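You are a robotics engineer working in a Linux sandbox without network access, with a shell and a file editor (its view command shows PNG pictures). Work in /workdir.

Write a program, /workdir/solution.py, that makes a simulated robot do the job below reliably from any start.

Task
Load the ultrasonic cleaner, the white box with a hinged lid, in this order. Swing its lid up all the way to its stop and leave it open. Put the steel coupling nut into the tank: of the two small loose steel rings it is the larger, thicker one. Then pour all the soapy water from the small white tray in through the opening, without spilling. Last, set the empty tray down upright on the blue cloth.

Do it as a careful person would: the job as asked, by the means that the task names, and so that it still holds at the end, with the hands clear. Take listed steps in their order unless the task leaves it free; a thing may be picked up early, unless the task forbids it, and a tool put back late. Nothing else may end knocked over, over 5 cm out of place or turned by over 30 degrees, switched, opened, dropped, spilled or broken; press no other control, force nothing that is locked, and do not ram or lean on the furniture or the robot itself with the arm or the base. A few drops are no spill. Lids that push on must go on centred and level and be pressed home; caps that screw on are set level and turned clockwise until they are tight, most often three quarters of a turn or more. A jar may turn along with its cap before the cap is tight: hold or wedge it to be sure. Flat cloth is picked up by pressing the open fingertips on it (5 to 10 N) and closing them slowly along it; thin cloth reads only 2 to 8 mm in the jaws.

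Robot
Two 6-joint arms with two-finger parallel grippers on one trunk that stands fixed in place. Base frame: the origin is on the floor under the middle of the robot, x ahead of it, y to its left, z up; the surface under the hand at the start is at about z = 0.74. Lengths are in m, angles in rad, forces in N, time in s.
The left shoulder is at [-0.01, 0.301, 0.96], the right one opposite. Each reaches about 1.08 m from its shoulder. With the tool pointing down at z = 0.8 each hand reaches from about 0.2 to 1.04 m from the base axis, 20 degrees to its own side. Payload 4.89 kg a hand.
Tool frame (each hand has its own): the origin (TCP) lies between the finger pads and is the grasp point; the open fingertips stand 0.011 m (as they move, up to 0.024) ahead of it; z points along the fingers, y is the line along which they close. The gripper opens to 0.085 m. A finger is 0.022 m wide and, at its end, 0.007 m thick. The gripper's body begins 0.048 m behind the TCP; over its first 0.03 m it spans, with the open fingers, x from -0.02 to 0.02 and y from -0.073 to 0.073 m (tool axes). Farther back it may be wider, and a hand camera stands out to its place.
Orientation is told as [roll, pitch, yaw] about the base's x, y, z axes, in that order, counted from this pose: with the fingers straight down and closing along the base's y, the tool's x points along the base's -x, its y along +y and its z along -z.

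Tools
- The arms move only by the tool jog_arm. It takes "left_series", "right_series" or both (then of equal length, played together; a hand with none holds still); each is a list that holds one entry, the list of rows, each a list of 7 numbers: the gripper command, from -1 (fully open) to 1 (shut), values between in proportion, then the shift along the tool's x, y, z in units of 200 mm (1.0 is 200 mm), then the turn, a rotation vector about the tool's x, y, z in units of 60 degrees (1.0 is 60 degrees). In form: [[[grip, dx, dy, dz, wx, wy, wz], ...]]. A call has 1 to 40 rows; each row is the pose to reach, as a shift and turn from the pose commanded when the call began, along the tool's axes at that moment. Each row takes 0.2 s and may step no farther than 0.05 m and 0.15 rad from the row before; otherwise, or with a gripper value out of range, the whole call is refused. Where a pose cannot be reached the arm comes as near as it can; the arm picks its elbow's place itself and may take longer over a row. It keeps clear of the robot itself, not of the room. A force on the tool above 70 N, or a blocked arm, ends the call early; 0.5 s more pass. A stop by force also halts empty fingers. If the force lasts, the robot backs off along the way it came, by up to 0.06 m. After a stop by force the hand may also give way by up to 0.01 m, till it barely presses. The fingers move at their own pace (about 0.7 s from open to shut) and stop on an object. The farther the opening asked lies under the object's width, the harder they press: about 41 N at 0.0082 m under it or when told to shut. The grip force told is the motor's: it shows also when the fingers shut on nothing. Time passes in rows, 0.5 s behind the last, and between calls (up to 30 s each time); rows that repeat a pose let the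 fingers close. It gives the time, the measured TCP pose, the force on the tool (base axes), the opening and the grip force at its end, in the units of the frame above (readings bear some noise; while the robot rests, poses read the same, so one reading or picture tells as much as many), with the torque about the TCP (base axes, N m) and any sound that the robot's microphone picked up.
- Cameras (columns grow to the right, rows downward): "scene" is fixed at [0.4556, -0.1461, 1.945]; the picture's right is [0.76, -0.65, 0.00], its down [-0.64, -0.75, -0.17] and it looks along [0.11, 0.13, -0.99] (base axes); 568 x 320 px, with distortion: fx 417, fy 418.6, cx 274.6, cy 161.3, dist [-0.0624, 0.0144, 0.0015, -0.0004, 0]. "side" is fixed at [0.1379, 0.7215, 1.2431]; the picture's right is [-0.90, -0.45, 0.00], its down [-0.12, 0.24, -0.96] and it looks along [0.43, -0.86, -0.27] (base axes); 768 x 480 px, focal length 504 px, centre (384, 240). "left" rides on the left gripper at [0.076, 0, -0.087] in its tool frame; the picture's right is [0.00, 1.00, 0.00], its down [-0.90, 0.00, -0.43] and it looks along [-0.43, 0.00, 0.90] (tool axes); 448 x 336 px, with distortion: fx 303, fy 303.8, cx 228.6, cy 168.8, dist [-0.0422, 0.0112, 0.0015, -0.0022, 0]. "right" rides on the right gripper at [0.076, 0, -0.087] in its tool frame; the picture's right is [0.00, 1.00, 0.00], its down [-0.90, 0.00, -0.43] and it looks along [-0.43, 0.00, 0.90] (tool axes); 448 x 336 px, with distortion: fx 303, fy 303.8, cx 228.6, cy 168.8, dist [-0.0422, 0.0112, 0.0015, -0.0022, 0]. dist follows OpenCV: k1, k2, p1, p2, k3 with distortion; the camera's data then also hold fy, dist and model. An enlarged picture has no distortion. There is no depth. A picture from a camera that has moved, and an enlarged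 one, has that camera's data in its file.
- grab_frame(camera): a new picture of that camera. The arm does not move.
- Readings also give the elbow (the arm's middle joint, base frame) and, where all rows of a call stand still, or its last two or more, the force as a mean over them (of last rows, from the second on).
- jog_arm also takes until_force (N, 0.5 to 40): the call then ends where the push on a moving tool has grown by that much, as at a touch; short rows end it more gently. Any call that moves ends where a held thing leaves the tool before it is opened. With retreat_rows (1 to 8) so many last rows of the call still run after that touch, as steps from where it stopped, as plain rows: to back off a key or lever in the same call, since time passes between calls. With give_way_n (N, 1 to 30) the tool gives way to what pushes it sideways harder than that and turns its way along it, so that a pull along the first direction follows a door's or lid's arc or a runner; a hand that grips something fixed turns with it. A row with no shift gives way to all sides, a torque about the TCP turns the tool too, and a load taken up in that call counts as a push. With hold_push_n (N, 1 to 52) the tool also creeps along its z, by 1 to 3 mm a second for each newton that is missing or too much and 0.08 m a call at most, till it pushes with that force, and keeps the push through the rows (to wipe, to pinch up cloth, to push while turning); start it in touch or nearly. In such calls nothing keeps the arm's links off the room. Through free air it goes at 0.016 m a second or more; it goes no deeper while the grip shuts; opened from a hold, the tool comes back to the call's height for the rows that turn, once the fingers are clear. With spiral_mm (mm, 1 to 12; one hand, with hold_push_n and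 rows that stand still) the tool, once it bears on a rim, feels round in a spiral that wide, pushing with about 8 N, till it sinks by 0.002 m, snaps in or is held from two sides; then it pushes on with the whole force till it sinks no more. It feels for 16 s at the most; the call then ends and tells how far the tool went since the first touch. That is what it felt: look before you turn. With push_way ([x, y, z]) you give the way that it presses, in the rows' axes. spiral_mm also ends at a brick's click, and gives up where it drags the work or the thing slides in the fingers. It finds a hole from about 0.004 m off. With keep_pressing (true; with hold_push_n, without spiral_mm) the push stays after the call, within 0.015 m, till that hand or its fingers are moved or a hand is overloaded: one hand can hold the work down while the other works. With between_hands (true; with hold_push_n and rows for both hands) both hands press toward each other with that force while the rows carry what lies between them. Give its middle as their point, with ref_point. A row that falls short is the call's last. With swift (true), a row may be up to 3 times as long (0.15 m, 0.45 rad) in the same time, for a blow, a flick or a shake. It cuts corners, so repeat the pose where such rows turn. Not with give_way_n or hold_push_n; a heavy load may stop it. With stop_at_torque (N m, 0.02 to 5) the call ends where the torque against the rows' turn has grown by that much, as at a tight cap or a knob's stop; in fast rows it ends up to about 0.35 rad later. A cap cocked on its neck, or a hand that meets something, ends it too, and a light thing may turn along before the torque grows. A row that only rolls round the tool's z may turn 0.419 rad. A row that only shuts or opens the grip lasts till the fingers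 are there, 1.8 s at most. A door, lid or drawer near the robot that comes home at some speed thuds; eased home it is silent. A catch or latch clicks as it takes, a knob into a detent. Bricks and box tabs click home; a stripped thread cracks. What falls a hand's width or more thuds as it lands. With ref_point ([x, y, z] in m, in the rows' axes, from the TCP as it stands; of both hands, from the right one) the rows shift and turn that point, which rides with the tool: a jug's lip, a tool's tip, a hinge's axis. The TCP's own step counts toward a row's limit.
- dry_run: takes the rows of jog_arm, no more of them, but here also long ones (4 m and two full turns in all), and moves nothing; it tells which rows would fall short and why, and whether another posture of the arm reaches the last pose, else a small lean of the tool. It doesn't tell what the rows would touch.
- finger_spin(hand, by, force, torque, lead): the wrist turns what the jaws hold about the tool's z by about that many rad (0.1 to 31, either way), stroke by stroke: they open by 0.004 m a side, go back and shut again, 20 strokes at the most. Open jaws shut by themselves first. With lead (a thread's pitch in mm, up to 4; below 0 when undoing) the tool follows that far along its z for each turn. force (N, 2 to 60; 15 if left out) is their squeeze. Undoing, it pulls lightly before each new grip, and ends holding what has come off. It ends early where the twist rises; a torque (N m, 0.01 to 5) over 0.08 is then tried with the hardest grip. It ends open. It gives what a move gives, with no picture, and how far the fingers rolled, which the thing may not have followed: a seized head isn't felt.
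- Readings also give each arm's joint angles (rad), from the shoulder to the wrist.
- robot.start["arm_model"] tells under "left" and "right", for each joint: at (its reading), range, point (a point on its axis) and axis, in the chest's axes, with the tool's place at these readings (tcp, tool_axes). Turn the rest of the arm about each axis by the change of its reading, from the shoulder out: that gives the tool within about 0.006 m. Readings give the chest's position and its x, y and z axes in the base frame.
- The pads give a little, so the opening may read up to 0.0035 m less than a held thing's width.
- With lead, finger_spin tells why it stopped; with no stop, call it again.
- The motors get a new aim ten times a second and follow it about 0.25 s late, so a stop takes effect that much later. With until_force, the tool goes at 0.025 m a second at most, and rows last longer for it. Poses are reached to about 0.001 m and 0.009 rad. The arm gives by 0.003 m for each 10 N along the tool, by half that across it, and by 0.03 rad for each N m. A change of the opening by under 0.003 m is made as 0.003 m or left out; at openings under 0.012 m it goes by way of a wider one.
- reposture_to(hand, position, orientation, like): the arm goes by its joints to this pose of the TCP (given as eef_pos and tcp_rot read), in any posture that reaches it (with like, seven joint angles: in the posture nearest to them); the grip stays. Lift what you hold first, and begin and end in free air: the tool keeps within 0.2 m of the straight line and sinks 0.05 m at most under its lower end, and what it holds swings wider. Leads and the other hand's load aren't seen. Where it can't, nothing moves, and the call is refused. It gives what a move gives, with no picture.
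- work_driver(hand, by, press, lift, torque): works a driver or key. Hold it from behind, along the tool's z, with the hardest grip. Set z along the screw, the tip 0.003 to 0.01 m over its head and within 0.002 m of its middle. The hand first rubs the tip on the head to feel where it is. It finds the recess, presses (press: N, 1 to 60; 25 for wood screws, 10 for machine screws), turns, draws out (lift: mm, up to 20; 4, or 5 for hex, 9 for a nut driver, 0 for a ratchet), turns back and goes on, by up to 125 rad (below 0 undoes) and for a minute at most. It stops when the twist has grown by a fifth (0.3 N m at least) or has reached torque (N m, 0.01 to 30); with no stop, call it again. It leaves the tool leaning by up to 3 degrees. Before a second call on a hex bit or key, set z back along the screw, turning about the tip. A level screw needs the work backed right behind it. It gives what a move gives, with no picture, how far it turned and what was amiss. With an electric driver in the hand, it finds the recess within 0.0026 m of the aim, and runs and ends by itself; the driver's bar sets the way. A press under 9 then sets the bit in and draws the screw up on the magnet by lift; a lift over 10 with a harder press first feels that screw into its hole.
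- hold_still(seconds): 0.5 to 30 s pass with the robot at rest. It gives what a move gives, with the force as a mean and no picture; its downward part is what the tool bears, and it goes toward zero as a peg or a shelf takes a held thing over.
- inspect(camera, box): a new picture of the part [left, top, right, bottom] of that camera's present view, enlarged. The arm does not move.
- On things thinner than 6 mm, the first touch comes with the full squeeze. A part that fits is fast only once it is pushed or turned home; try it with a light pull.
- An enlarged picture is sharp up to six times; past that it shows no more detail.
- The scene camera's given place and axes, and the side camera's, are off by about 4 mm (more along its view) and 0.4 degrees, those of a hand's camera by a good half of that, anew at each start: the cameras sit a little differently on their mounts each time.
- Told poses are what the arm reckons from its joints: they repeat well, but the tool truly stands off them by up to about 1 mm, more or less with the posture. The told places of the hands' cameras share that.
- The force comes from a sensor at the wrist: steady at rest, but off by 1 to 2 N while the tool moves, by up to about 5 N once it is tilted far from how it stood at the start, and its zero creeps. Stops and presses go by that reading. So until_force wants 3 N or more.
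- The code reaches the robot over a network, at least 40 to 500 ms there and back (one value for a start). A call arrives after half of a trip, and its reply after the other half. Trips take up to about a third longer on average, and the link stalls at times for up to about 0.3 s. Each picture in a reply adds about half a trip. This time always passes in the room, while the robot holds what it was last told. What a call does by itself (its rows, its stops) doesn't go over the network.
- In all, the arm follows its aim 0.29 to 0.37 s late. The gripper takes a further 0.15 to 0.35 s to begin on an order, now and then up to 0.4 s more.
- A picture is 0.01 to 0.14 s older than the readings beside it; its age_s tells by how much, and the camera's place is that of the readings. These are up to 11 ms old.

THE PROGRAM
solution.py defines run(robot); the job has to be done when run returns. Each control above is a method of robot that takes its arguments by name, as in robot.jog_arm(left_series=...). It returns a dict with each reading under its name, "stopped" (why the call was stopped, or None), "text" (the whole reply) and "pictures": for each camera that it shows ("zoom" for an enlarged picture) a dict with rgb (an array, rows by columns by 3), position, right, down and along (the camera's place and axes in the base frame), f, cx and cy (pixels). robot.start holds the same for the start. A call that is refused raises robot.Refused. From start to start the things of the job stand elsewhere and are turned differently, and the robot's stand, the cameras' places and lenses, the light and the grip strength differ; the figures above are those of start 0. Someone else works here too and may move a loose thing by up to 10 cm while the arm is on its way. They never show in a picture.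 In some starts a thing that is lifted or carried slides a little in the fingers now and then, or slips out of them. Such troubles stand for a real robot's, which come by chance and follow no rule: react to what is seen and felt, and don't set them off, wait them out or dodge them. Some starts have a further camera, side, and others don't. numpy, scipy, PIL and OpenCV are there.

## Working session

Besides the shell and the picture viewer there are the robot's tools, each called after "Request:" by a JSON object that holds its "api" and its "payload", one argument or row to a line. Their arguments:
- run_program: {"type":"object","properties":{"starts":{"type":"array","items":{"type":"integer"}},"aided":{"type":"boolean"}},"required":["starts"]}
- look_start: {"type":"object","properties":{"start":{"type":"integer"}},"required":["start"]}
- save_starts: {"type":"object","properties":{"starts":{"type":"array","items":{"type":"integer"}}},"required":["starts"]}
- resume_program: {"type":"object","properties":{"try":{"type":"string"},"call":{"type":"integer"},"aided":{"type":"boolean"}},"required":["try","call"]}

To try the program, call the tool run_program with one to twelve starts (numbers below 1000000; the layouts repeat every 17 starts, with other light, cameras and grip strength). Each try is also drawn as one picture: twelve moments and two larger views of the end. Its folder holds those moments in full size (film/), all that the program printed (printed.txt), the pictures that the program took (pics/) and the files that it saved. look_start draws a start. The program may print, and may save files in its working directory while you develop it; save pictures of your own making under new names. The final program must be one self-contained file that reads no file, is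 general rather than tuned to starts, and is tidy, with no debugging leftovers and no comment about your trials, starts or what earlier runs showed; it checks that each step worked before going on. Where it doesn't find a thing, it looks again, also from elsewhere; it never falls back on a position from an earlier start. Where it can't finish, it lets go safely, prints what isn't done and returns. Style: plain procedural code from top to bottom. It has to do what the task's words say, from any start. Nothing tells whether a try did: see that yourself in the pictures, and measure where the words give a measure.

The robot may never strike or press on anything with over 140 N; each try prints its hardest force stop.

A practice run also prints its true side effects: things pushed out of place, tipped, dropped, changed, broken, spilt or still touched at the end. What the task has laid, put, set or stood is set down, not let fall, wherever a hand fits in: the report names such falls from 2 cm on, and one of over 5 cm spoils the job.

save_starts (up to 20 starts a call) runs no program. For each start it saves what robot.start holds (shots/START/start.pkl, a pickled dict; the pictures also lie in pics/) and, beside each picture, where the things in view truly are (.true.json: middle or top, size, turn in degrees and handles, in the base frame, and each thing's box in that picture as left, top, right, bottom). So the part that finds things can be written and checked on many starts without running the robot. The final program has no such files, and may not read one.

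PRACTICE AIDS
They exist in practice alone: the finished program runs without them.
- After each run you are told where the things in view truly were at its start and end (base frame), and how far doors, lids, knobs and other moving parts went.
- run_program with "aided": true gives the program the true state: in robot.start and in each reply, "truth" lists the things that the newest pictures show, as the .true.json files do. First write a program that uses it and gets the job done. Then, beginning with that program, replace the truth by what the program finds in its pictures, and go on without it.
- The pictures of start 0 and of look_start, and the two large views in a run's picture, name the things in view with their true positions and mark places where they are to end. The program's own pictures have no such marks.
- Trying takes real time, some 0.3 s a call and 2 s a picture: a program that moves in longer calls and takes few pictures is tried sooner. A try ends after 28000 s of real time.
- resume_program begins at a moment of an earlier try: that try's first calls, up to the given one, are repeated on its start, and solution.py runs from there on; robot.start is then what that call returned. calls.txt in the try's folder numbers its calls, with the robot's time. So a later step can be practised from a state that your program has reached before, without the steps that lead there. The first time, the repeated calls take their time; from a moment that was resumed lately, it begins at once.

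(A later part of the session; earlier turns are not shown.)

View /workdir/runs/011_start10/film.png

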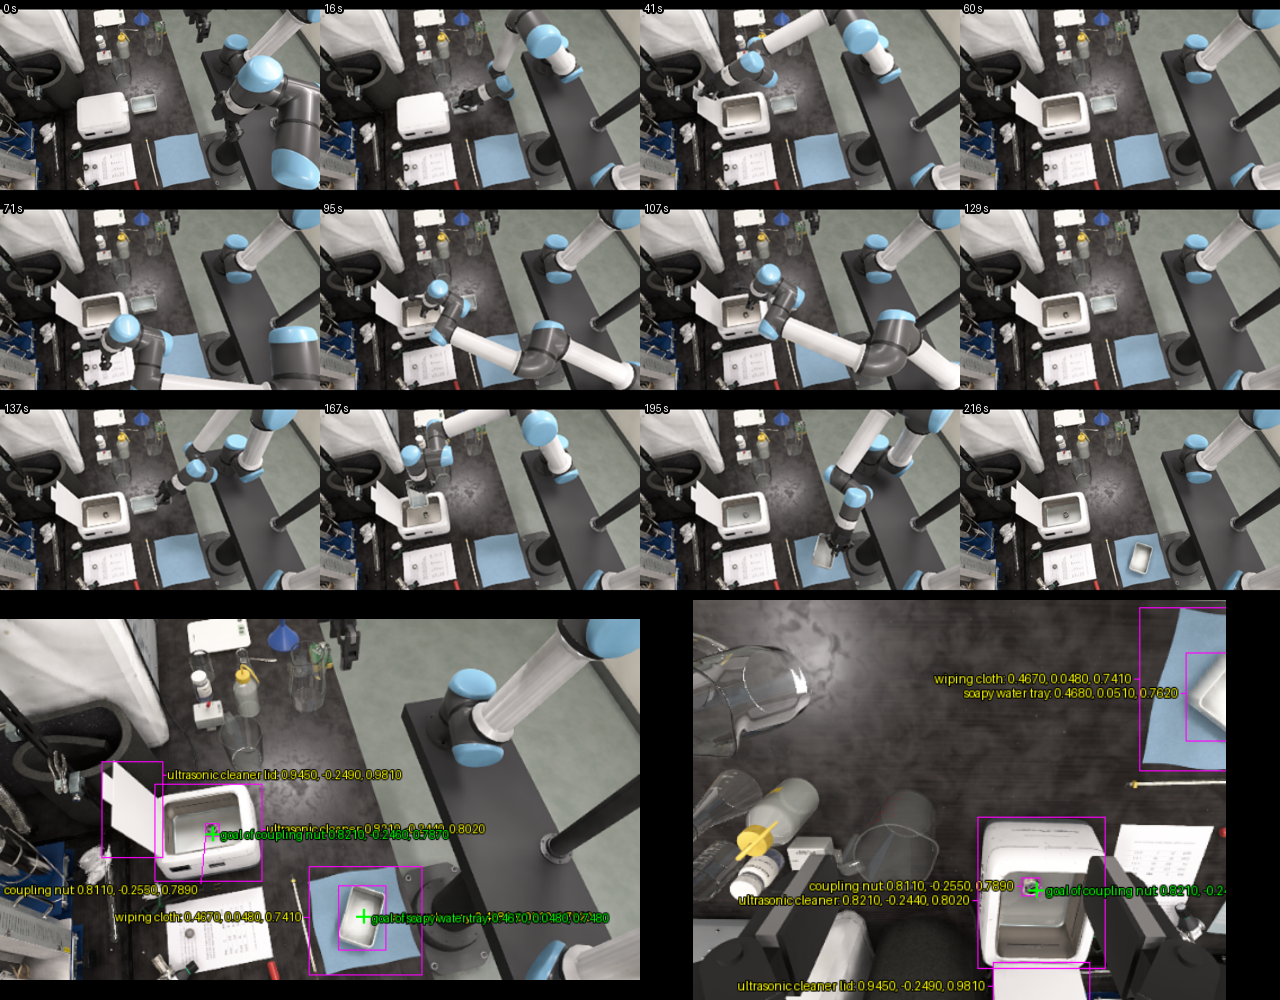

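```bash
cd /workdir && grep -v "^PIC" runs/011_start10/log.txt | cut -c1-200
```

```text
  left t 3.6 park<open_lid 14 [0.45, 0.3802, 1.2397] F [0.1, -0.2, -0.2] o 0.0852 0.0 q [-0.25 -0.26  1.54  1.28  1.57 -0.25] 
SHOWS cleaner True band 0.018 view 1.00/0.50 good 0.94 pose [ 0.82  -0.25  -2.174] off [-0.9 -6. ]
  right t 9.8 locate<open_lid 18 [0.7844, -0.2486, 1.1059] F [-0.1, 0.5, -0.7] o 0.0852 0.1 q [0.05 0.72 0.64 1.23 1.56 0.09] 
SHOWS cleaner True band 0.000 view 1.00/0.60 good 0.90 pose [ 0.82  -0.247 -1.647] off [-1.  -2.8]
  right t 13.8 swing_lid<open_lid 14 [0.5784, -0.2395, 0.9324] F [1.2, 1.1, 4.8] o 0.0 35.1 q [0.16 0.4  2.43 3.83 1.72 0.1 ] 
  right t 16.3 swing_lid<open_lid 8 [0.6342, -0.2415, 0.86] F [0.9, 1.1, 4.9] o 0.0 34.4 q [0.13 0.68 2.28 3.97 1.71 0.08] 
  right t 34.7 swing_lid<open_lid 35 [0.919, -0.2519, 1.0956] F [0.5, 1.5, 4.5] o 0.0 34.9 q [0.06 0.64 1.36 3.01 1.65 0.05] 
  right t 36.4 swing_lid<open_lid 4 [0.9222, -0.2497, 1.0941] F [1.0, 1.1, 4.5] o 0.0 34.2 q [0.06 0.65 1.35 3.   1.65 0.04] 
  right t 38.0 swing_lid<open_lid 4 [0.9241, -0.25, 1.0941] F [0.8, 1.2, 4.8] o 0.0 34.1 q [0.06 0.65 1.34 3.   1.64 0.05] 
  right t 39.6 swing_lid<open_lid 4 [0.9259, -0.2493, 1.0939] F [1.0, 1.2, 4.8] o 0.0 34.8 q [0.06 0.66 1.33 3.   1.64 0.05] 
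  right t 41.3 swing_lid<open_lid 4 [0.9282, -0.2497, 1.0933] F [0.5, 1.2, 4.4] o 0.0 34.4 q [0.06 0.66 1.33 3.   1.65 0.04] 
  right t 43.0 swing_lid<open_lid 4 [0.9301, -0.2502, 1.0934] F [0.5, 1.4, 4.4] o 0.0 34.5 q [0.06 0.67 1.32 2.99 1.66 0.05] 
  right t 44.7 swing_lid<open_lid 4 [0.9311, -0.2493, 1.0923] F [1.0, 1.1, 4.6] o 0.0 35.0 q [0.06 0.67 1.32 3.   1.64 0.05] 
  right t 46.4 swing_lid<open_lid 4 [0.934, -0.251, 1.093] F [0.6, 1.2, 4.5] o 0.0 34.2 q [0.06 0.67 1.31 2.99 1.64 0.05] 
  right t 48.0 swing_lid<open_lid 4 [0.9351, -0.2503, 1.0923] F [0.8, 1.0, 4.6] o 0.0 34.0 q [0.06 0.68 1.3  2.98 1.65 0.04] 
  right t 49.7 swing_lid<open_lid 4 [0.9369, -0.2498, 1.0922] F [-4.2, 0.2, 4.6] o 0.0 33.3 q [0.07 0.68 1.29 2.98 1.66 0.05] 
  right t 52.3 swing_lid<open_lid 9 [0.7199, -0.2438, 1.0935] F [1.1, 1.4, 4.5] o 0.0 34.8 q [0.1  0.25 1.97 3.24 1.68 0.07] 
SWING_LID True
  right t 55.8 locate<open_lid 13 [0.7844, -0.2453, 1.1067] F [-0.4, 0.4, -0.6] o 0.0848 0.1 q [0.05 0.74 0.61 1.21 1.56 0.08] 
SHOWS cleaner True band 0.000 view 1.00/0.60 good 0.77 pose [ 0.821 -0.246 -1.759] off [-0.2 -2.5]
SHOWS tank True band 0.007 view 1.00/0.60 good 1.00 pose [ 0.821 -0.246 -1.759] off [-0.2 -2.5]
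  right t 60.5 park<open_lid 16 [0.4504, -0.3811, 1.2391] F [0.0, 0.2, -0.2] o 0.0848 0.1 q [-0.25 -0.26  1.54  1.28  1.57 -0.25] 
  left t 65.5 find_nut<load_nut 21 [0.6254, 0.1975, 1.1412] F [0.2, 0.3, 0.0] o 0.0852 0.1 q [ 0.16  0.13  1.51  1.85  1.59 -1.48] 
  left t 70.6 find_nut<load_nut 21 [0.802, 0.0154, 1.0424] F [-0.1, 0.6, 0.0] o 0.0852 0.0 q [ 0.37  0.67  1.09  2.18  1.67 -2.91] 
RINGS 0.190 0.740 [(0.73, '[ 0.951 -0.007]', '[2.5 1.3]'), (0.35, '[ 1.011 -0.079]', '[ 62.5 -70.7]')]
RINGS 0.005 0.740 [(0.89, '[ 0.95  -0.007]', '[2.1 0.9]'), (0.11, '[ 0.926 -0.028]', '[-22.5 -20.1]')]
  left t 73.7 pick_nut<load_nut 7 [0.8833, 0.0015, 0.9039] F [0.0, 0.4, 0.2] o 0.0524 0.0 q [ 0.35  0.98  0.9   2.3   1.66 -2.93] 
RINGS 0.110 0.740 [(0.85, '[ 0.95  -0.007]', '[2.3 0.5]'), (0.41, '[ 0.909 -0.003]', '[-39.1   4.7]')]
  left t 80.3 pick_nut<load_nut 22 [0.9303, -0.0051, 0.8049] F [0.1, 0.6, 0.3] o 0.0524 0.1 q [ 0.34  1.22  0.67  2.32  1.67 -2.94] 
RINGS 0.010 0.740 [(0.87, '[ 0.95  -0.007]', '[1.7 0.5]'), (0.07, '[0.98  0.003]', '[31.7 11.3]')]
  left t 83.5 pick_nut<load_nut 8 [0.9451, -0.0069, 0.7688] F [-0.1, 0.4, 0.0] o 0.0524 0.1 q [ 0.34  1.32  0.56  2.31  1.66 -2.94] 
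RINGS 0.010 0.740 [(0.88, '[ 0.949 -0.007]', '[1.1 0.5]'), (0.1, '[0.979 0.003]', '[30.5 10.7]')]
  left t 85.2 take<pick_nut 3 [0.9451, -0.007, 0.7691] F [0.1, 0.6, 0.7] o 0.0331 42.5 q [ 0.34  1.32  0.56  2.31  1.66 -2.94] 
TAKE True
  left t 88.1 place_nut<load_nut 10 [0.8698, 0.0021, 0.9322] F [0.6, 0.3, -0.8] o 0.0331 43.2 q [ 0.36  0.92  0.93  2.27  1.68 -2.93] 
  left t 91.2 place_nut<load_nut 11 [0.7549, -0.2333, 0.9688] F [0.5, 0.9, -0.5] o 0.0331 42.8 q [ 0.64  1.03  0.62  2.08  1.68 -2.92] 
INHAND coupling nut [-5.8  0.3 20.3] -106.0 180
SHOWS open cleaner True band 0.005 view 0.52/0.30 good 0.88 pose [ 0.823 -0.245 -1.848] off [ 2.  -0.8]
  left t 94.6 place_nut<load_nut 11 [0.8086, -0.2542, 0.8548] F [-0.2, 0.3, 0.0] o 0.0331 43.0 q [ 0.62  1.4   0.17  1.99  1.67 -2.92] 
  left t 100.4 lower<place_nut 26 [0.8085, -0.2537, 0.8106] F [0.3, 0.3, 0.8] o 0.0331 42.4 q [ 0.62  1.43  0.22  2.07  1.68 -2.92] STOP stopped in row 25 (left hand): the force on the tool changed
LOWER 0.0006
  left t 102.1 release<place_nut 1 [0.8085, -0.2536, 0.8106] F [0.1, 0.0, -0.1] o 0.04 0.0 q [ 0.62  1.42  0.24  2.08  1.67 -2.92] 
  left t 104.5 rise<load_nut 8 [0.8088, -0.2538, 0.8693] F [0.2, 0.0, -0.5] o 0.04 0.1 q [ 0.62  1.41  0.11  1.94  1.67 -2.92] 
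  left t 107.0 load_nut 8 [0.7568, -0.2344, 0.9687] F [0.3, -0.2, -0.5] o 0.04 0.2 q [ 0.64  1.05  0.59  2.06  1.69 -2.91] 
  left t 108.7 release<load_nut 1 [0.7569, -0.2342, 0.9686] F [0.1, -0.3, -0.4] o 0.0852 0.0 q [ 0.64  1.05  0.59  2.06  1.68 -2.91] 
MOVED coupling nut [ 0.758 -0.235  0.948] [ 0.811 -0.255  0.789] -105.0 180
RINGS 0.080 0.781 [(0.93, '[ 0.813 -0.257]', '[ 1.9 -1.7]'), (0.15, '[ 0.898 -0.302]', '[ 86.5 -47.3]')]
RINGS 0.005 0.781 [(0.94, '[ 0.811 -0.256]', '[ 0.3 -0.9]'), (0.01, '[ 0.791 -0.28 ]', '[-20.1 -25.5]')]
  left t 111.4 rise<park 6 [0.757, -0.2346, 1.0498] F [0.2, 0.1, -0.5] o 0.0852 0.1 q [ 0.64  1.08  0.32  1.82  1.68 -2.92] 
  left t 116.9 park<load_nut 23 [0.6038, 0.0725, 1.1451] F [0.1, 0.0, 0.1] o 0.0852 0.0 q [ 0.37  0.22  1.39  1.82  1.6  -1.4 ] 
  left t 122.3 park<load_nut 23 [0.4483, 0.3788, 1.2404] F [0.5, -0.3, -0.3] o 0.0852 0.0 q [-0.24 -0.26  1.54  1.29  1.57 -0.24] 
SHOWS cloth True band 0.024 view 0.88/0.50 good 1.00 pose [ 0.47   0.046 -0.527] off [ 3.3 -1.8]
  left t 129.2 locate<empty_tray 24 [0.4705, 0.4115, 1.2145] F [0.3, 0.1, -0.8] o 0.0852 0.1 q [-0.57 -0.18  1.55  1.09  1.17 -2.2 ] 
SHOWS cloth True band 0.000 view 1.00/0.60 good 1.00 pose [ 0.467  0.051 87.823] off [0.5 2.6]
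SHOWS tray True band 0.012 view 1.00/0.50 good 0.94 pose [ 0.595 -0.289 -1.601] off [ 0.5 -2.3]
  right t 134.5 locate<pick_tray 10 [0.5759, -0.2888, 1.0632] F [-0.3, -0.1, 0.2] o 0.0848 0.0 q [-0.01  0.07  1.7   1.77  1.57  0.02] 
SHOWS tray True band 0.000 view 1.00/0.60 good 1.00 pose [ 0.595 -0.288 -1.198] off [ 0.1 -0.8]
TRAY_GRASPS [[-1.  1.]
 [-1. -1.]]
  right t 137.3 pick_tray<empty_tray 8 [0.5169, -0.2441, 0.882] F [0.6, 0.5, 2.9] o 0.0352 0.1 q [0.14 0.2  2.48 3.29 1.67 0.14] 
SHOWS tray True band 0.003 view 1.00/0.60 good 0.81 pose [ 0.593 -0.287 -1.304] off [-2.4  0.4]
  right t 144.8 pick_tray<empty_tray 26 [0.5905, -0.2446, 0.7746] F [0.5, 0.3, 3.1] o 0.0352 0.2 q [0.11 0.64 2.32 3.57 1.65 0.11] 
END_WALL_IN_PLACE True
  right t 146.6 take<pick_tray 3 [0.5905, -0.2446, 0.7747] F [0.6, 0.3, 2.9] o 0.0029 37.7 q [0.11 0.64 2.32 3.56 1.64 0.11] 
TAKE True
  right t 148.7 rise<pick_tray 6 [0.5895, -0.2445, 0.7946] F [0.9, 0.4, 0.6] o 0.0029 38.2 q [0.11 0.58 2.32 3.5  1.65 0.11] 
  right t 153.3 rise<pick_tray 19 [0.5899, -0.2445, 0.9326] F [0.6, 0.5, 0.8] o 0.0029 39.0 q [0.11 0.19 2.27 3.07 1.65 0.11] 
  right t 161.4 pour<empty_tray 36 [0.776, -0.3226, 0.933] F [3.2, -0.7, -0.4] o 0.0029 38.1 q [-0.25  0.61  1.38  1.84  0.97 -1.83] 
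  right t 167.2 pour<empty_tray 25 [0.7762, -0.3139, 0.9375] F [0.0, -0.3, -1.9] o 0.0029 37.9 q [-0.04  0.61  1.3   1.91  1.58 -1.57] 
  right t 173.1 pour<empty_tray 25 [0.7762, -0.2806, 0.9578] F [-3.4, 1.0, -2.3] o 0.0029 38.2 q [ 0.19  0.73  1.11  1.69  2.16 -1.3 ] 
  right t 181.2 pour<empty_tray 36 [0.7798, -0.2359, 0.9643] F [-5.5, 2.5, -2.3] o 0.0029 38.0 q [ 0.35  1.04  0.67  0.9   2.63 -0.7 ] 
  right t 187.2 pour<empty_tray 26 [0.7753, -0.3229, 0.9327] F [3.1, -0.9, 1.0] o 0.0029 37.3 q [-0.25  0.61  1.39  1.86  0.97 -1.83] 
POUR 1.4
  left t 188.3 locate<empty_tray 1 [0.4672, 0.4162, 1.2143] F [0.3, -0.5, -0.4] o 0.0852 0.2 q [-0.59 -0.19  1.56  1.08  1.17 -2.22] 
INHAND soapy water tray [  5.7 -42.5  17.6] 88.0 0
SHOWS cloth True band 0.000 view 1.00/0.60 good 1.00 pose [ 0.468  0.051 88.568] off [1.3 3.3]
  right t 195.1 set_on_cloth<empty_tray 28 [0.4293, 0.0685, 0.9335] F [3.6, -0.9, 1.8] o 0.0029 37.7 q [ 0.6   0.26  2.15  2.97  1.32 -0.37] 
INHAND soapy water tray [  5.5 -42.6  17.5] 60.0 0
INHAND soapy water tray [  5.5 -42.6  17.5] 60.0 0
  right t 198.6 set_on_cloth<empty_tray 10 [0.429, 0.0682, 0.8098] F [3.2, -0.8, 2.2] o 0.0029 37.6 q [ 0.6   0.56  2.2   3.33  1.32 -0.37] 
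  right t 202.9 lower<set_on_cloth 21 [0.429, 0.0682, 0.7792] F [2.9, -0.6, 2.5] o 0.0029 37.4 q [ 0.6   0.65  2.2   3.41  1.32 -0.37] STOP stopped in row 18 (right hand): the force on the tool change
LOWER 0.0042
  right t 204.6 release<set_on_cloth 1 [0.4291, 0.0681, 0.7792] F [3.0, -0.6, 2.7] o 0.0348 0.0 q [ 0.6   0.65  2.2   3.41  1.32 -0.37] 
  right t 208.0 rise<set_on_cloth 13 [0.4284, 0.0676, 0.9329] F [3.0, -0.8, 2.4] o 0.0348 0.0 q [ 0.6   0.26  2.15  2.98  1.32 -0.37] 
  right t 210.3 locate<empty_tray 7 [0.4587, 0.0342, 1.0629] F [0.0, -0.2, -0.6] o 0.0852 0.0 q [ 0.62  0.24  1.5   1.75  1.57 -0.42] 
MOVED soapy water tray [0.469 0.052 0.916] [0.468 0.051 0.762] 60.0 0
SHOWS tray True band 0.000 view 1.00/0.60 good 1.00 pose [ 0.47   0.051 59.076] off [1.6 0.1]
HOLDS_WATER False
  right t 215.4 park 18 [0.4498, -0.3801, 1.2406] F [-0.1, 0.5, -0.4] o 0.0852 0.0 q [-0.25 -0.26  1.54  1.29  1.57 -0.25] 
PRINT Done: the lid is up, the nut and the water are in the tank, and the tray stands on the cloth.
```

Request:
{"api": "run_program", "payload": {
  "starts": [102,103,104,105,106,107,108,109]
}}

```text
start 102: the program ran to its end; ended at 203 s after 85 calls; force stops 0; side effects: none; picture: runs/012_start102/film.png
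truly, at the start (base frame, m): ultrasonic cleaner lid middle [0.762, -0.196, 0.867], turned to -0.0 degrees (shut 0.0, open 100.0); coupling nut middle [0.898, 0.042, 0.748], turned -90.0 degrees; ultrasonic cleaner middle [0.771, -0.194, 0.802], turned -92.0 degrees; soapy water tray middle [0.554, -0.184, 0.761], turned 5.0 degrees; wiping cloth middle [0.417, 0.098, 0.741], its own corners [[0.295, 0.224, 0.741], [0.29, -0.015, 0.741], [0.531, -0.022, 0.741], [0.536, 0.217, 0.741]], 100% lying open
truly, at the end (base frame, m): ultrasonic cleaner lid middle [0.895, -0.199, 0.981], turned to 100.0 degrees (shut 0.0, open 100.0); coupling nut middle [0.758, -0.207, 0.789], turned -100.0 degrees; ultrasonic cleaner middle [0.771, -0.194, 0.802], turned -92.0 degrees; soapy water tray middle [0.422, 0.11, 0.762], turned 60.0 degrees; wiping cloth middle [0.417, 0.098, 0.741], its own corners [[0.294, 0.223, 0.741], [0.29, -0.015, 0.741], [0.531, -0.022, 0.741], [0.536, 0.217, 0.741]], 100% lying open; front organiser lid middle [0.697, 0.477, 0.896], turned to -0.0 degrees (shut 0.0, open 100.0); lid middle [0.59, 0.56, 0.829], turned -90.0 degrees
truly, parts that move: ultrasonic cleaner lid turns from 0 (shut) to 100 (open) degrees: -0 at the start, -0 to 100 on the way, 100 at the end; front organiser lid turns from 0 (shut) to 100 (open) degrees: -0 at the start, -0 to -0 on the way, -0 at the end; lower rod holder bolt turns from 0 (shut) to 360 (open) degrees: 0 at the start, 0 to 0 on the way, 0 at the end; lower rod holder slides from 0 (shut) to 170 (open) mm: 0 at the start, 0 to 0 on the way, 0 at the end; ultrasonic cleaner start key slides from 0 (shut) to 2 (open) mm: -0 at the start, -0 to -0 on the way, -0 at the end; spare valve knob turns from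 0 (shut) to 180 (open) degrees: -0 at the start, -0 to -0 on the way, -0 at the end; dewar bail turns from -152 (shut) to 152 (open) degrees: 150.3 at the start, 150.3 to 150.3 on the way, 150.3 at the end; second organiser lid turns from 0 (shut) to 100 (open) degrees: -0 at the start, -0 to -0 on the way, -0 at the end
Done: the lid is up, the nut and the water are in the tank, and the tray stands on the cloth.

start 103: the program ran to its end; ended at 218 s after 84 calls; force stops 0; side effects: none; picture: runs/012_start103/film.png
truly, at the start (base frame, m): ultrasonic cleaner lid middle [0.762, -0.196, 0.867], turned to -0.0 degrees (shut 0.0, open 100.0); coupling nut middle [0.898, 0.042, 0.748], turned -90.0 degrees; ultrasonic cleaner middle [0.771, -0.194, 0.802], turned -92.0 degrees; soapy water tray middle [0.539, -0.163, 0.761], turned 43.0 degrees; wiping cloth middle [0.417, 0.098, 0.741], its own corners [[0.295, 0.224, 0.741], [0.29, -0.015, 0.741], [0.531, -0.022, 0.741], [0.536, 0.217, 0.741]], 100% lying open
truly, at the end (base frame, m): ultrasonic cleaner lid middle [0.895, -0.199, 0.981], turned to 100.0 degrees (shut 0.0, open 100.0); coupling nut middle [0.761, -0.205, 0.789], turned -106.0 degrees; ultrasonic cleaner middle [0.771, -0.194, 0.802], turned -92.0 degrees; soapy water tray middle [0.41, 0.096, 0.762], turned 60.0 degrees; wiping cloth middle [0.417, 0.098, 0.741], its own corners [[0.294, 0.224, 0.741], [0.29, -0.015, 0.741], [0.531, -0.022, 0.741], [0.536, 0.217, 0.741]], 100% lying open; front organiser lid middle [0.697, 0.477, 0.896], turned to -0.0 degrees (shut 0.0, open 100.0); lid middle [0.59, 0.56, 0.829], turned -90.0 degrees
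truly, parts that move: ultrasonic cleaner lid turns from 0 (shut) to 100 (open) degrees: -0 at the start, -0 to 100 on the way, 100 at the end; front organiser lid turns from 0 (shut) to 100 (open) degrees: -0 at the start, -0 to -0 on the way, -0 at the end; lower rod holder bolt turns from 0 (shut) to 360 (open) degrees: 0 at the start, 0 to 0 on the way, 0 at the end; lower rod holder slides from 0 (shut) to 170 (open) mm: 0 at the start, 0 to 0 on the way, 0 at the end; ultrasonic cleaner start key slides from 0 (shut) to 2 (open) mm: -0 at the start, -0 to -0 on the way, -0 at the end; upper rod holder bolt turns from 0 (shut) to 360 (open) degrees: 0 at the start, 0 to 0 on the way, 0 at the end; spare valve knob turns from 0 (shut) to 180 (open) degrees: -0 at the start, -0 to -0 on the way, -0 at the end; dewar bail turns from -152 (shut) to 152 (open) degrees: 150.3 at the start, 150.3 to 150.3 on the way, 150.3 at the end
Done: the lid is up, the nut and the water are in the tank, and the tray stands on the cloth.

start 104: the program ran to its end; ended at 210 s after 85 calls; force stops 0; side effects: none; picture: runs/012_start104/film.png
truly, at the start (base frame, m): ultrasonic cleaner lid middle [0.762, -0.246, 0.867], turned to -0.0 degrees (shut 0.0, open 100.0); coupling nut middle [0.898, -0.007, 0.748], turned -90.0 degrees; ultrasonic cleaner middle [0.771, -0.244, 0.802], turned -91.0 degrees; soapy water tray middle [0.534, -0.292, 0.761], turned -141.0 degrees; wiping cloth middle [0.417, 0.048, 0.741], its own corners [[0.294, 0.174, 0.741], [0.29, -0.065, 0.741], [0.531, -0.072, 0.741], [0.536, 0.167, 0.741]], 100% lying open
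truly, at the end (base frame, m): ultrasonic cleaner lid middle [0.895, -0.249, 0.981], turned to 100.0 degrees (shut 0.0, open 100.0); coupling nut middle [0.759, -0.255, 0.789], turned -104.0 degrees; ultrasonic cleaner middle [0.771, -0.244, 0.802], turned -91.0 degrees; soapy water tray middle [0.419, 0.058, 0.762], turned -120.0 degrees; wiping cloth middle [0.417, 0.048, 0.741], its own corners [[0.294, 0.174, 0.741], [0.29, -0.065, 0.741], [0.531, -0.072, 0.741], [0.536, 0.167, 0.741]], 100% lying open; front organiser lid middle [0.697, 0.427, 0.896], turned to -0.0 degrees (shut 0.0, open 100.0); lid middle [0.59, 0.51, 0.829], turned -90.0 degrees
truly, parts that move: ultrasonic cleaner lid turns from 0 (shut) to 100 (open) degrees: -0 at the start, -0 to 100 on the way, 100 at the end; front organiser lid turns from 0 (shut) to 100 (open) degrees: -0 at the start, -0 to -0 on the way, -0 at the end; lower rod holder bolt turns from 0 (shut) to 360 (open) degrees: 0 at the start, 0 to 0 on the way, 0 at the end; lower rod holder slides from 0 (shut) to 170 (open) mm: 0 at the start, 0 to 0 on the way, 0 at the end; upper rod holder bolt turns from 0 (shut) to 360 (open) degrees: 0 at the start, 0 to 0 on the way, 0 at the end; spare valve knob turns from 0 (shut) to 180 (open) degrees: -0 at the start, -0 to -0 on the way, -0 at the end; dewar bail turns from -152 (shut) to 152 (open) degrees: 150.3 at the start, 150.3 to 150.3 on the way, 150.3 at the end; second organiser lid turns from 0 (shut) to 100 (open) degrees: -0 at the start, -0 to -0 on the way, -0 at the end
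Done: the lid is up, the nut and the water are in the tank, and the tray stands on the cloth.

start 105: the program ran to its end; ended at 224 s after 83 calls; force stops 0; side effects: none; picture: runs/012_start105/film.png
truly, at the start (base frame, m): ultrasonic cleaner lid middle [0.812, -0.196, 0.867], turned to -0.0 degrees (shut 0.0, open 100.0); coupling nut middle [0.948, 0.043, 0.748], turned -90.0 degrees; ultrasonic cleaner middle [0.821, -0.194, 0.802], turned -91.0 degrees; soapy water tray middle [0.591, -0.139, 0.761], turned -100.0 degrees; wiping cloth middle [0.467, 0.098, 0.741], its own corners [[0.344, 0.224, 0.741], [0.34, -0.015, 0.741], [0.581, -0.022, 0.741], [0.586, 0.217, 0.741]], 100% lying open
truly, at the end (base frame, m): ultrasonic cleaner lid middle [0.945, -0.199, 0.981], turned to 100.0 degrees (shut 0.0, open 100.0); coupling nut middle [0.812, -0.205, 0.789], turned -102.0 degrees; ultrasonic cleaner middle [0.821, -0.194, 0.802], turned -91.0 degrees; soapy water tray middle [0.461, 0.095, 0.762], turned -120.0 degrees; wiping cloth middle [0.467, 0.098, 0.741], its own corners [[0.344, 0.224, 0.741], [0.34, -0.015, 0.741], [0.581, -0.022, 0.741], [0.586, 0.217, 0.741]], 100% lying open; front organiser lid middle [0.747, 0.477, 0.896], turned to -0.0 degrees (shut 0.0, open 100.0); lid middle [0.64, 0.56, 0.829], turned -90.0 degrees
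truly, parts that move: ultrasonic cleaner lid turns from 0 (shut) to 100 (open) degrees: -0 at the start, -0 to 100 on the way, 100 at the end; lower rod holder bolt turns from 0 (shut) to 360 (open) degrees: 0 at the start, 0 to 0 on the way, 0 at the end; lower rod holder slides from 0 (shut) to 170 (open) mm: 0 at the start, 0 to 0 on the way, 0 at the end; ultrasonic cleaner start key slides from 0 (shut) to 2 (open) mm: -0 at the start, -0 to -0 on the way, -0 at the end; spare valve knob turns from 0 (shut) to 180 (open) degrees: -0 at the start, -0 to -0 on the way, -0 at the end; dewar bail turns from -152 (shut) to 152 (open) degrees: 150.3 at the start, 150.3 to 150.3 on the way, 150.3 at the end; front organiser lid turns from 0 (shut) to 100 (open) degrees: -0 at the start, -0 to -0 on the way, -0 at the end; second organiser lid turns from 0 (shut) to 100 (open) degrees: -0 at the start, -0 to -0 on the way, -0 at the end
Done: the lid is up, the nut and the water are in the tank, and the tray stands on the cloth.

start 106: the program ran to its end; ended at 233 s after 83 calls; force stops 0; side effects: none; picture: runs/012_start106/film.png
truly, at the start (base frame, m): ultrasonic cleaner lid middle [0.812, -0.196, 0.867], turned to -0.0 degrees (shut 0.0, open 100.0); coupling nut middle [0.948, 0.042, 0.748], turned -90.0 degrees; ultrasonic cleaner middle [0.821, -0.194, 0.802], turned -92.0 degrees; soapy water tray middle [0.587, -0.149, 0.761], turned 69.0 degrees; wiping cloth middle [0.467, 0.098, 0.741], its own corners [[0.345, 0.224, 0.741], [0.34, -0.015, 0.741], [0.581, -0.022, 0.741], [0.586, 0.217, 0.741]], 100% lying open
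truly, at the end (base frame, m): ultrasonic cleaner lid middle [0.945, -0.199, 0.981], turned to 100.0 degrees (shut 0.0, open 100.0); coupling nut middle [0.81, -0.206, 0.789], turned -106.0 degrees; ultrasonic cleaner middle [0.821, -0.194, 0.802], turned -92.0 degrees; soapy water tray middle [0.464, 0.099, 0.762], turned 60.0 degrees; wiping cloth middle [0.467, 0.098, 0.741], its own corners [[0.345, 0.224, 0.741], [0.34, -0.015, 0.741], [0.581, -0.022, 0.741], [0.586, 0.217, 0.741]], 100% lying open; front organiser lid middle [0.747, 0.477, 0.896], turned to -0.0 degrees (shut 0.0, open 100.0); lid middle [0.64, 0.56, 0.829], turned -90.0 degrees
truly, parts that move: ultrasonic cleaner lid turns from 0 (shut) to 100 (open) degrees: -0 at the start, -0 to 100 on the way, 100 at the end; lower rod holder bolt turns from 0 (shut) to 360 (open) degrees: 0 at the start, 0 to 0 on the way, 0 at the end; lower rod holder slides from 0 (shut) to 170 (open) mm: 0 at the start, 0 to 0 on the way, 0 at the end; ultrasonic cleaner start key slides from 0 (shut) to 2 (open) mm: -0 at the start, -0 to -0 on the way, -0 at the end; upper rod holder bolt turns from 0 (shut) to 360 (open) degrees: 0 at the start, 0 to 0 on the way, 0 at the end; spare valve knob turns from 0 (shut) to 180 (open) degrees: -0 at the start, -0 to -0 on the way, -0 at the end; dewar bail turns from -152 (shut) to 152 (open) degrees: 150.3 at the start, 150.3 to 150.3 on the way, 150.3 at the end; front organiser lid turns from 0 (shut) to 100 (open) degrees: -0 at the start, -0 to -0 on the way, -0 at the end
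Done: the lid is up, the nut and the water are in the tank, and the tray stands on the cloth.

start 107: the program ran to its end; ended at 204 s after 86 calls; force stops 0; side effects: none; picture: runs/012_start107/film.png
truly, at the start (base frame, m): ultrasonic cleaner lid middle [0.712, -0.196, 0.867], turned to -0.0 degrees (shut 0.0, open 100.0); coupling nut middle [0.848, 0.042, 0.748], turned -90.0 degrees; ultrasonic cleaner middle [0.721, -0.194, 0.802], turned -92.0 degrees; soapy water tray middle [0.505, -0.175, 0.761], turned 79.0 degrees; wiping cloth middle [0.367, 0.098, 0.741], its own corners [[0.245, 0.224, 0.741], [0.24, -0.015, 0.741], [0.481, -0.022, 0.741], [0.486, 0.217, 0.741]], 100% lying open
truly, at the end (base frame, m): ultrasonic cleaner lid middle [0.845, -0.199, 0.981], turned to 100.0 degrees (shut 0.0, open 100.0); coupling nut middle [0.709, -0.204, 0.789], turned -106.0 degrees; ultrasonic cleaner middle [0.721, -0.194, 0.802], turned -92.0 degrees; soapy water tray middle [0.367, 0.098, 0.762], turned 59.0 degrees; wiping cloth middle [0.367, 0.098, 0.741], its own corners [[0.245, 0.224, 0.741], [0.24, -0.015, 0.741], [0.481, -0.022, 0.741], [0.486, 0.217, 0.741]], 100% lying open; front organiser lid middle [0.647, 0.477, 0.896], turned to -0.0 degrees (shut 0.0, open 100.0); lid middle [0.54, 0.56, 0.829], turned -90.0 degrees
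truly, parts that move: ultrasonic cleaner lid turns from 0 (shut) to 100 (open) degrees: -0 at the start, -0 to 100 on the way, 100 at the end; front organiser lid turns from 0 (shut) to 100 (open) degrees: -0 at the start, -0 to -0 on the way, -0 at the end; second organiser lid turns from 0 (shut) to 100 (open) degrees: -0 at the start, -0 to -0 on the way, -0 at the end; lower rod holder bolt turns from 0 (shut) to 360 (open) degrees: 0 at the start, 0 to 0 on the way, 0 at the end; lower rod holder slides from 0 (shut) to 170 (open) mm: 0 at the start, 0 to 0 on the way, 0 at the end; ultrasonic cleaner start key slides from 0 (shut) to 2 (open) mm: -0 at the start, -0 to -0 on the way, -0 at the end; upper rod holder bolt turns from 0 (shut) to 360 (open) degrees: 0 at the start, 0 to 0 on the way, 0 at the end; dewar bail turns from -152 (shut) to 152 (open) degrees: 150.3 at the start, 150.3 to 150.3 on the way, 150.3 at the end
Done: the lid is up, the nut and the water are in the tank, and the tray stands on the cloth.

start 108: the program ran to its end; ended at 208 s after 83 calls; force stops 0; side effects: none; picture: runs/012_start108/film.png
truly, at the start (base frame, m): ultrasonic cleaner lid middle [0.812, -0.146, 0.867], turned to -0.0 degrees (shut 0.0, open 100.0); coupling nut middle [0.948, 0.092, 0.748], turned -90.0 degrees; ultrasonic cleaner middle [0.821, -0.144, 0.802], turned -92.0 degrees; soapy water tray middle [0.598, -0.108, 0.761], turned 139.0 degrees; wiping cloth middle [0.467, 0.148, 0.741], its own corners [[0.345, 0.274, 0.741], [0.34, 0.035, 0.741], [0.581, 0.028, 0.741], [0.586, 0.267, 0.741]], 100% lying open
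truly, at the end (base frame, m): ultrasonic cleaner lid middle [0.945, -0.149, 0.981], turned to 100.0 degrees (shut 0.0, open 100.0); coupling nut middle [0.812, -0.158, 0.789], turned -111.0 degrees; ultrasonic cleaner middle [0.821, -0.144, 0.802], turned -92.0 degrees; soapy water tray middle [0.466, 0.148, 0.762], turned 170.0 degrees; wiping cloth middle [0.467, 0.148, 0.741], its own corners [[0.345, 0.274, 0.741], [0.34, 0.035, 0.741], [0.581, 0.028, 0.741], [0.586, 0.267, 0.741]], 100% lying open; front organiser lid middle [0.747, 0.527, 0.896], turned to -0.0 degrees (shut 0.0, open 100.0); lid middle [0.64, 0.61, 0.829], turned -90.0 degrees
truly, parts that move: ultrasonic cleaner lid turns from 0 (shut) to 100 (open) degrees: -0 at the start, -0 to 100 on the way, 100 at the end; lower rod holder bolt turns from 0 (shut) to 360 (open) degrees: 0 at the start, 0 to 0 on the way, 0 at the end; lower rod holder slides from 0 (shut) to 170 (open) mm: 0 at the start, 0 to 0 on the way, 0 at the end; ultrasonic cleaner start key slides from 0 (shut) to 2 (open) mm: -0 at the start, -0 to -0 on the way, -0 at the end; spare valve knob turns from 0 (shut) to 180 (open) degrees: -0 at the start, -0 to -0 on the way, -0 at the end; dewar bail turns from -152 (shut) to 152 (open) degrees: 150.3 at the start, 150.3 to 150.3 on the way, 150.3 at the end; front organiser lid turns from 0 (shut) to 100 (open) degrees: -0 at the start, -0 to -0 on the way, -0 at the end; second organiser lid turns from 0 (shut) to 100 (open) degrees: -0 at the start, -0 to -0 on the way, -0 at the end
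Done: the lid is up, the nut and the water are in the tank, and the tray stands on the cloth.

start 109: the program ran to its end; ended at 240 s after 84 calls; force stops 0; side effects: none; picture: runs/012_start109/film.png
truly, at the start (base frame, m): ultrasonic cleaner lid middle [0.812, -0.196, 0.867], turned to -0.0 degrees (shut 0.0, open 100.0); coupling nut middle [0.948, 0.042, 0.748], turned -90.0 degrees; ultrasonic cleaner middle [0.821, -0.194, 0.802], turned -92.0 degrees; soapy water tray middle [0.58, -0.208, 0.761], turned -88.0 degrees; wiping cloth middle [0.467, 0.098, 0.741], its own corners [[0.345, 0.224, 0.741], [0.34, -0.015, 0.741], [0.581, -0.022, 0.741], [0.586, 0.217, 0.741]], 100% lying open
truly, at the end (base frame, m): ultrasonic cleaner lid middle [0.945, -0.199, 0.981], turned to 100.0 degrees (shut 0.0, open 100.0); coupling nut middle [0.812, -0.208, 0.789], turned -107.0 degrees; ultrasonic cleaner middle [0.821, -0.194, 0.802], turned -92.0 degrees; soapy water tray middle [0.463, 0.098, 0.762], turned -10.0 degrees; wiping cloth middle [0.467, 0.098, 0.741], its own corners [[0.345, 0.224, 0.741], [0.34, -0.015, 0.741], [0.581, -0.022, 0.741], [0.586, 0.217, 0.741]], 100% lying open; front organiser lid middle [0.747, 0.477, 0.896], turned to -0.0 degrees (shut 0.0, open 100.0); lid middle [0.64, 0.56, 0.829], turned -90.0 degrees
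truly, parts that move: ultrasonic cleaner lid turns from 0 (shut) to 100 (open) degrees: -0 at the start, -0 to 100 on the way, 100 at the end; lower rod holder bolt turns from 0 (shut) to 360 (open) degrees: 0 at the start, 0 to 0 on the way, 0 at the end; lower rod holder slides from 0 (shut) to 170 (open) mm: 0 at the start, 0 to 0 on the way, 0 at the end; ultrasonic cleaner start key slides from 0 (shut) to 2 (open) mm: -0 at the start, -0 to -0 on the way, -0 at the end; upper rod holder bolt turns from 0 (shut) to 360 (open) degrees: 0 at the start, 0 to 0 on the way, 0 at the end; spare valve knob turns from 0 (shut) to 180 (open) degrees: -0 at the start, -0 to -0 on the way, -0 at the end; dewar bail turns from -152 (shut) to 152 (open) degrees: 150.3 at the start, 150.3 to 150.3 on the way, 150.3 at the end; front organiser lid turns from 0 (shut) to 100 (open) degrees: -0 at the start, -0 to -0 on the way, -0 at the end
Done: the lid is up, the nut and the water are in the tank, and the tray stands on the cloth.
```

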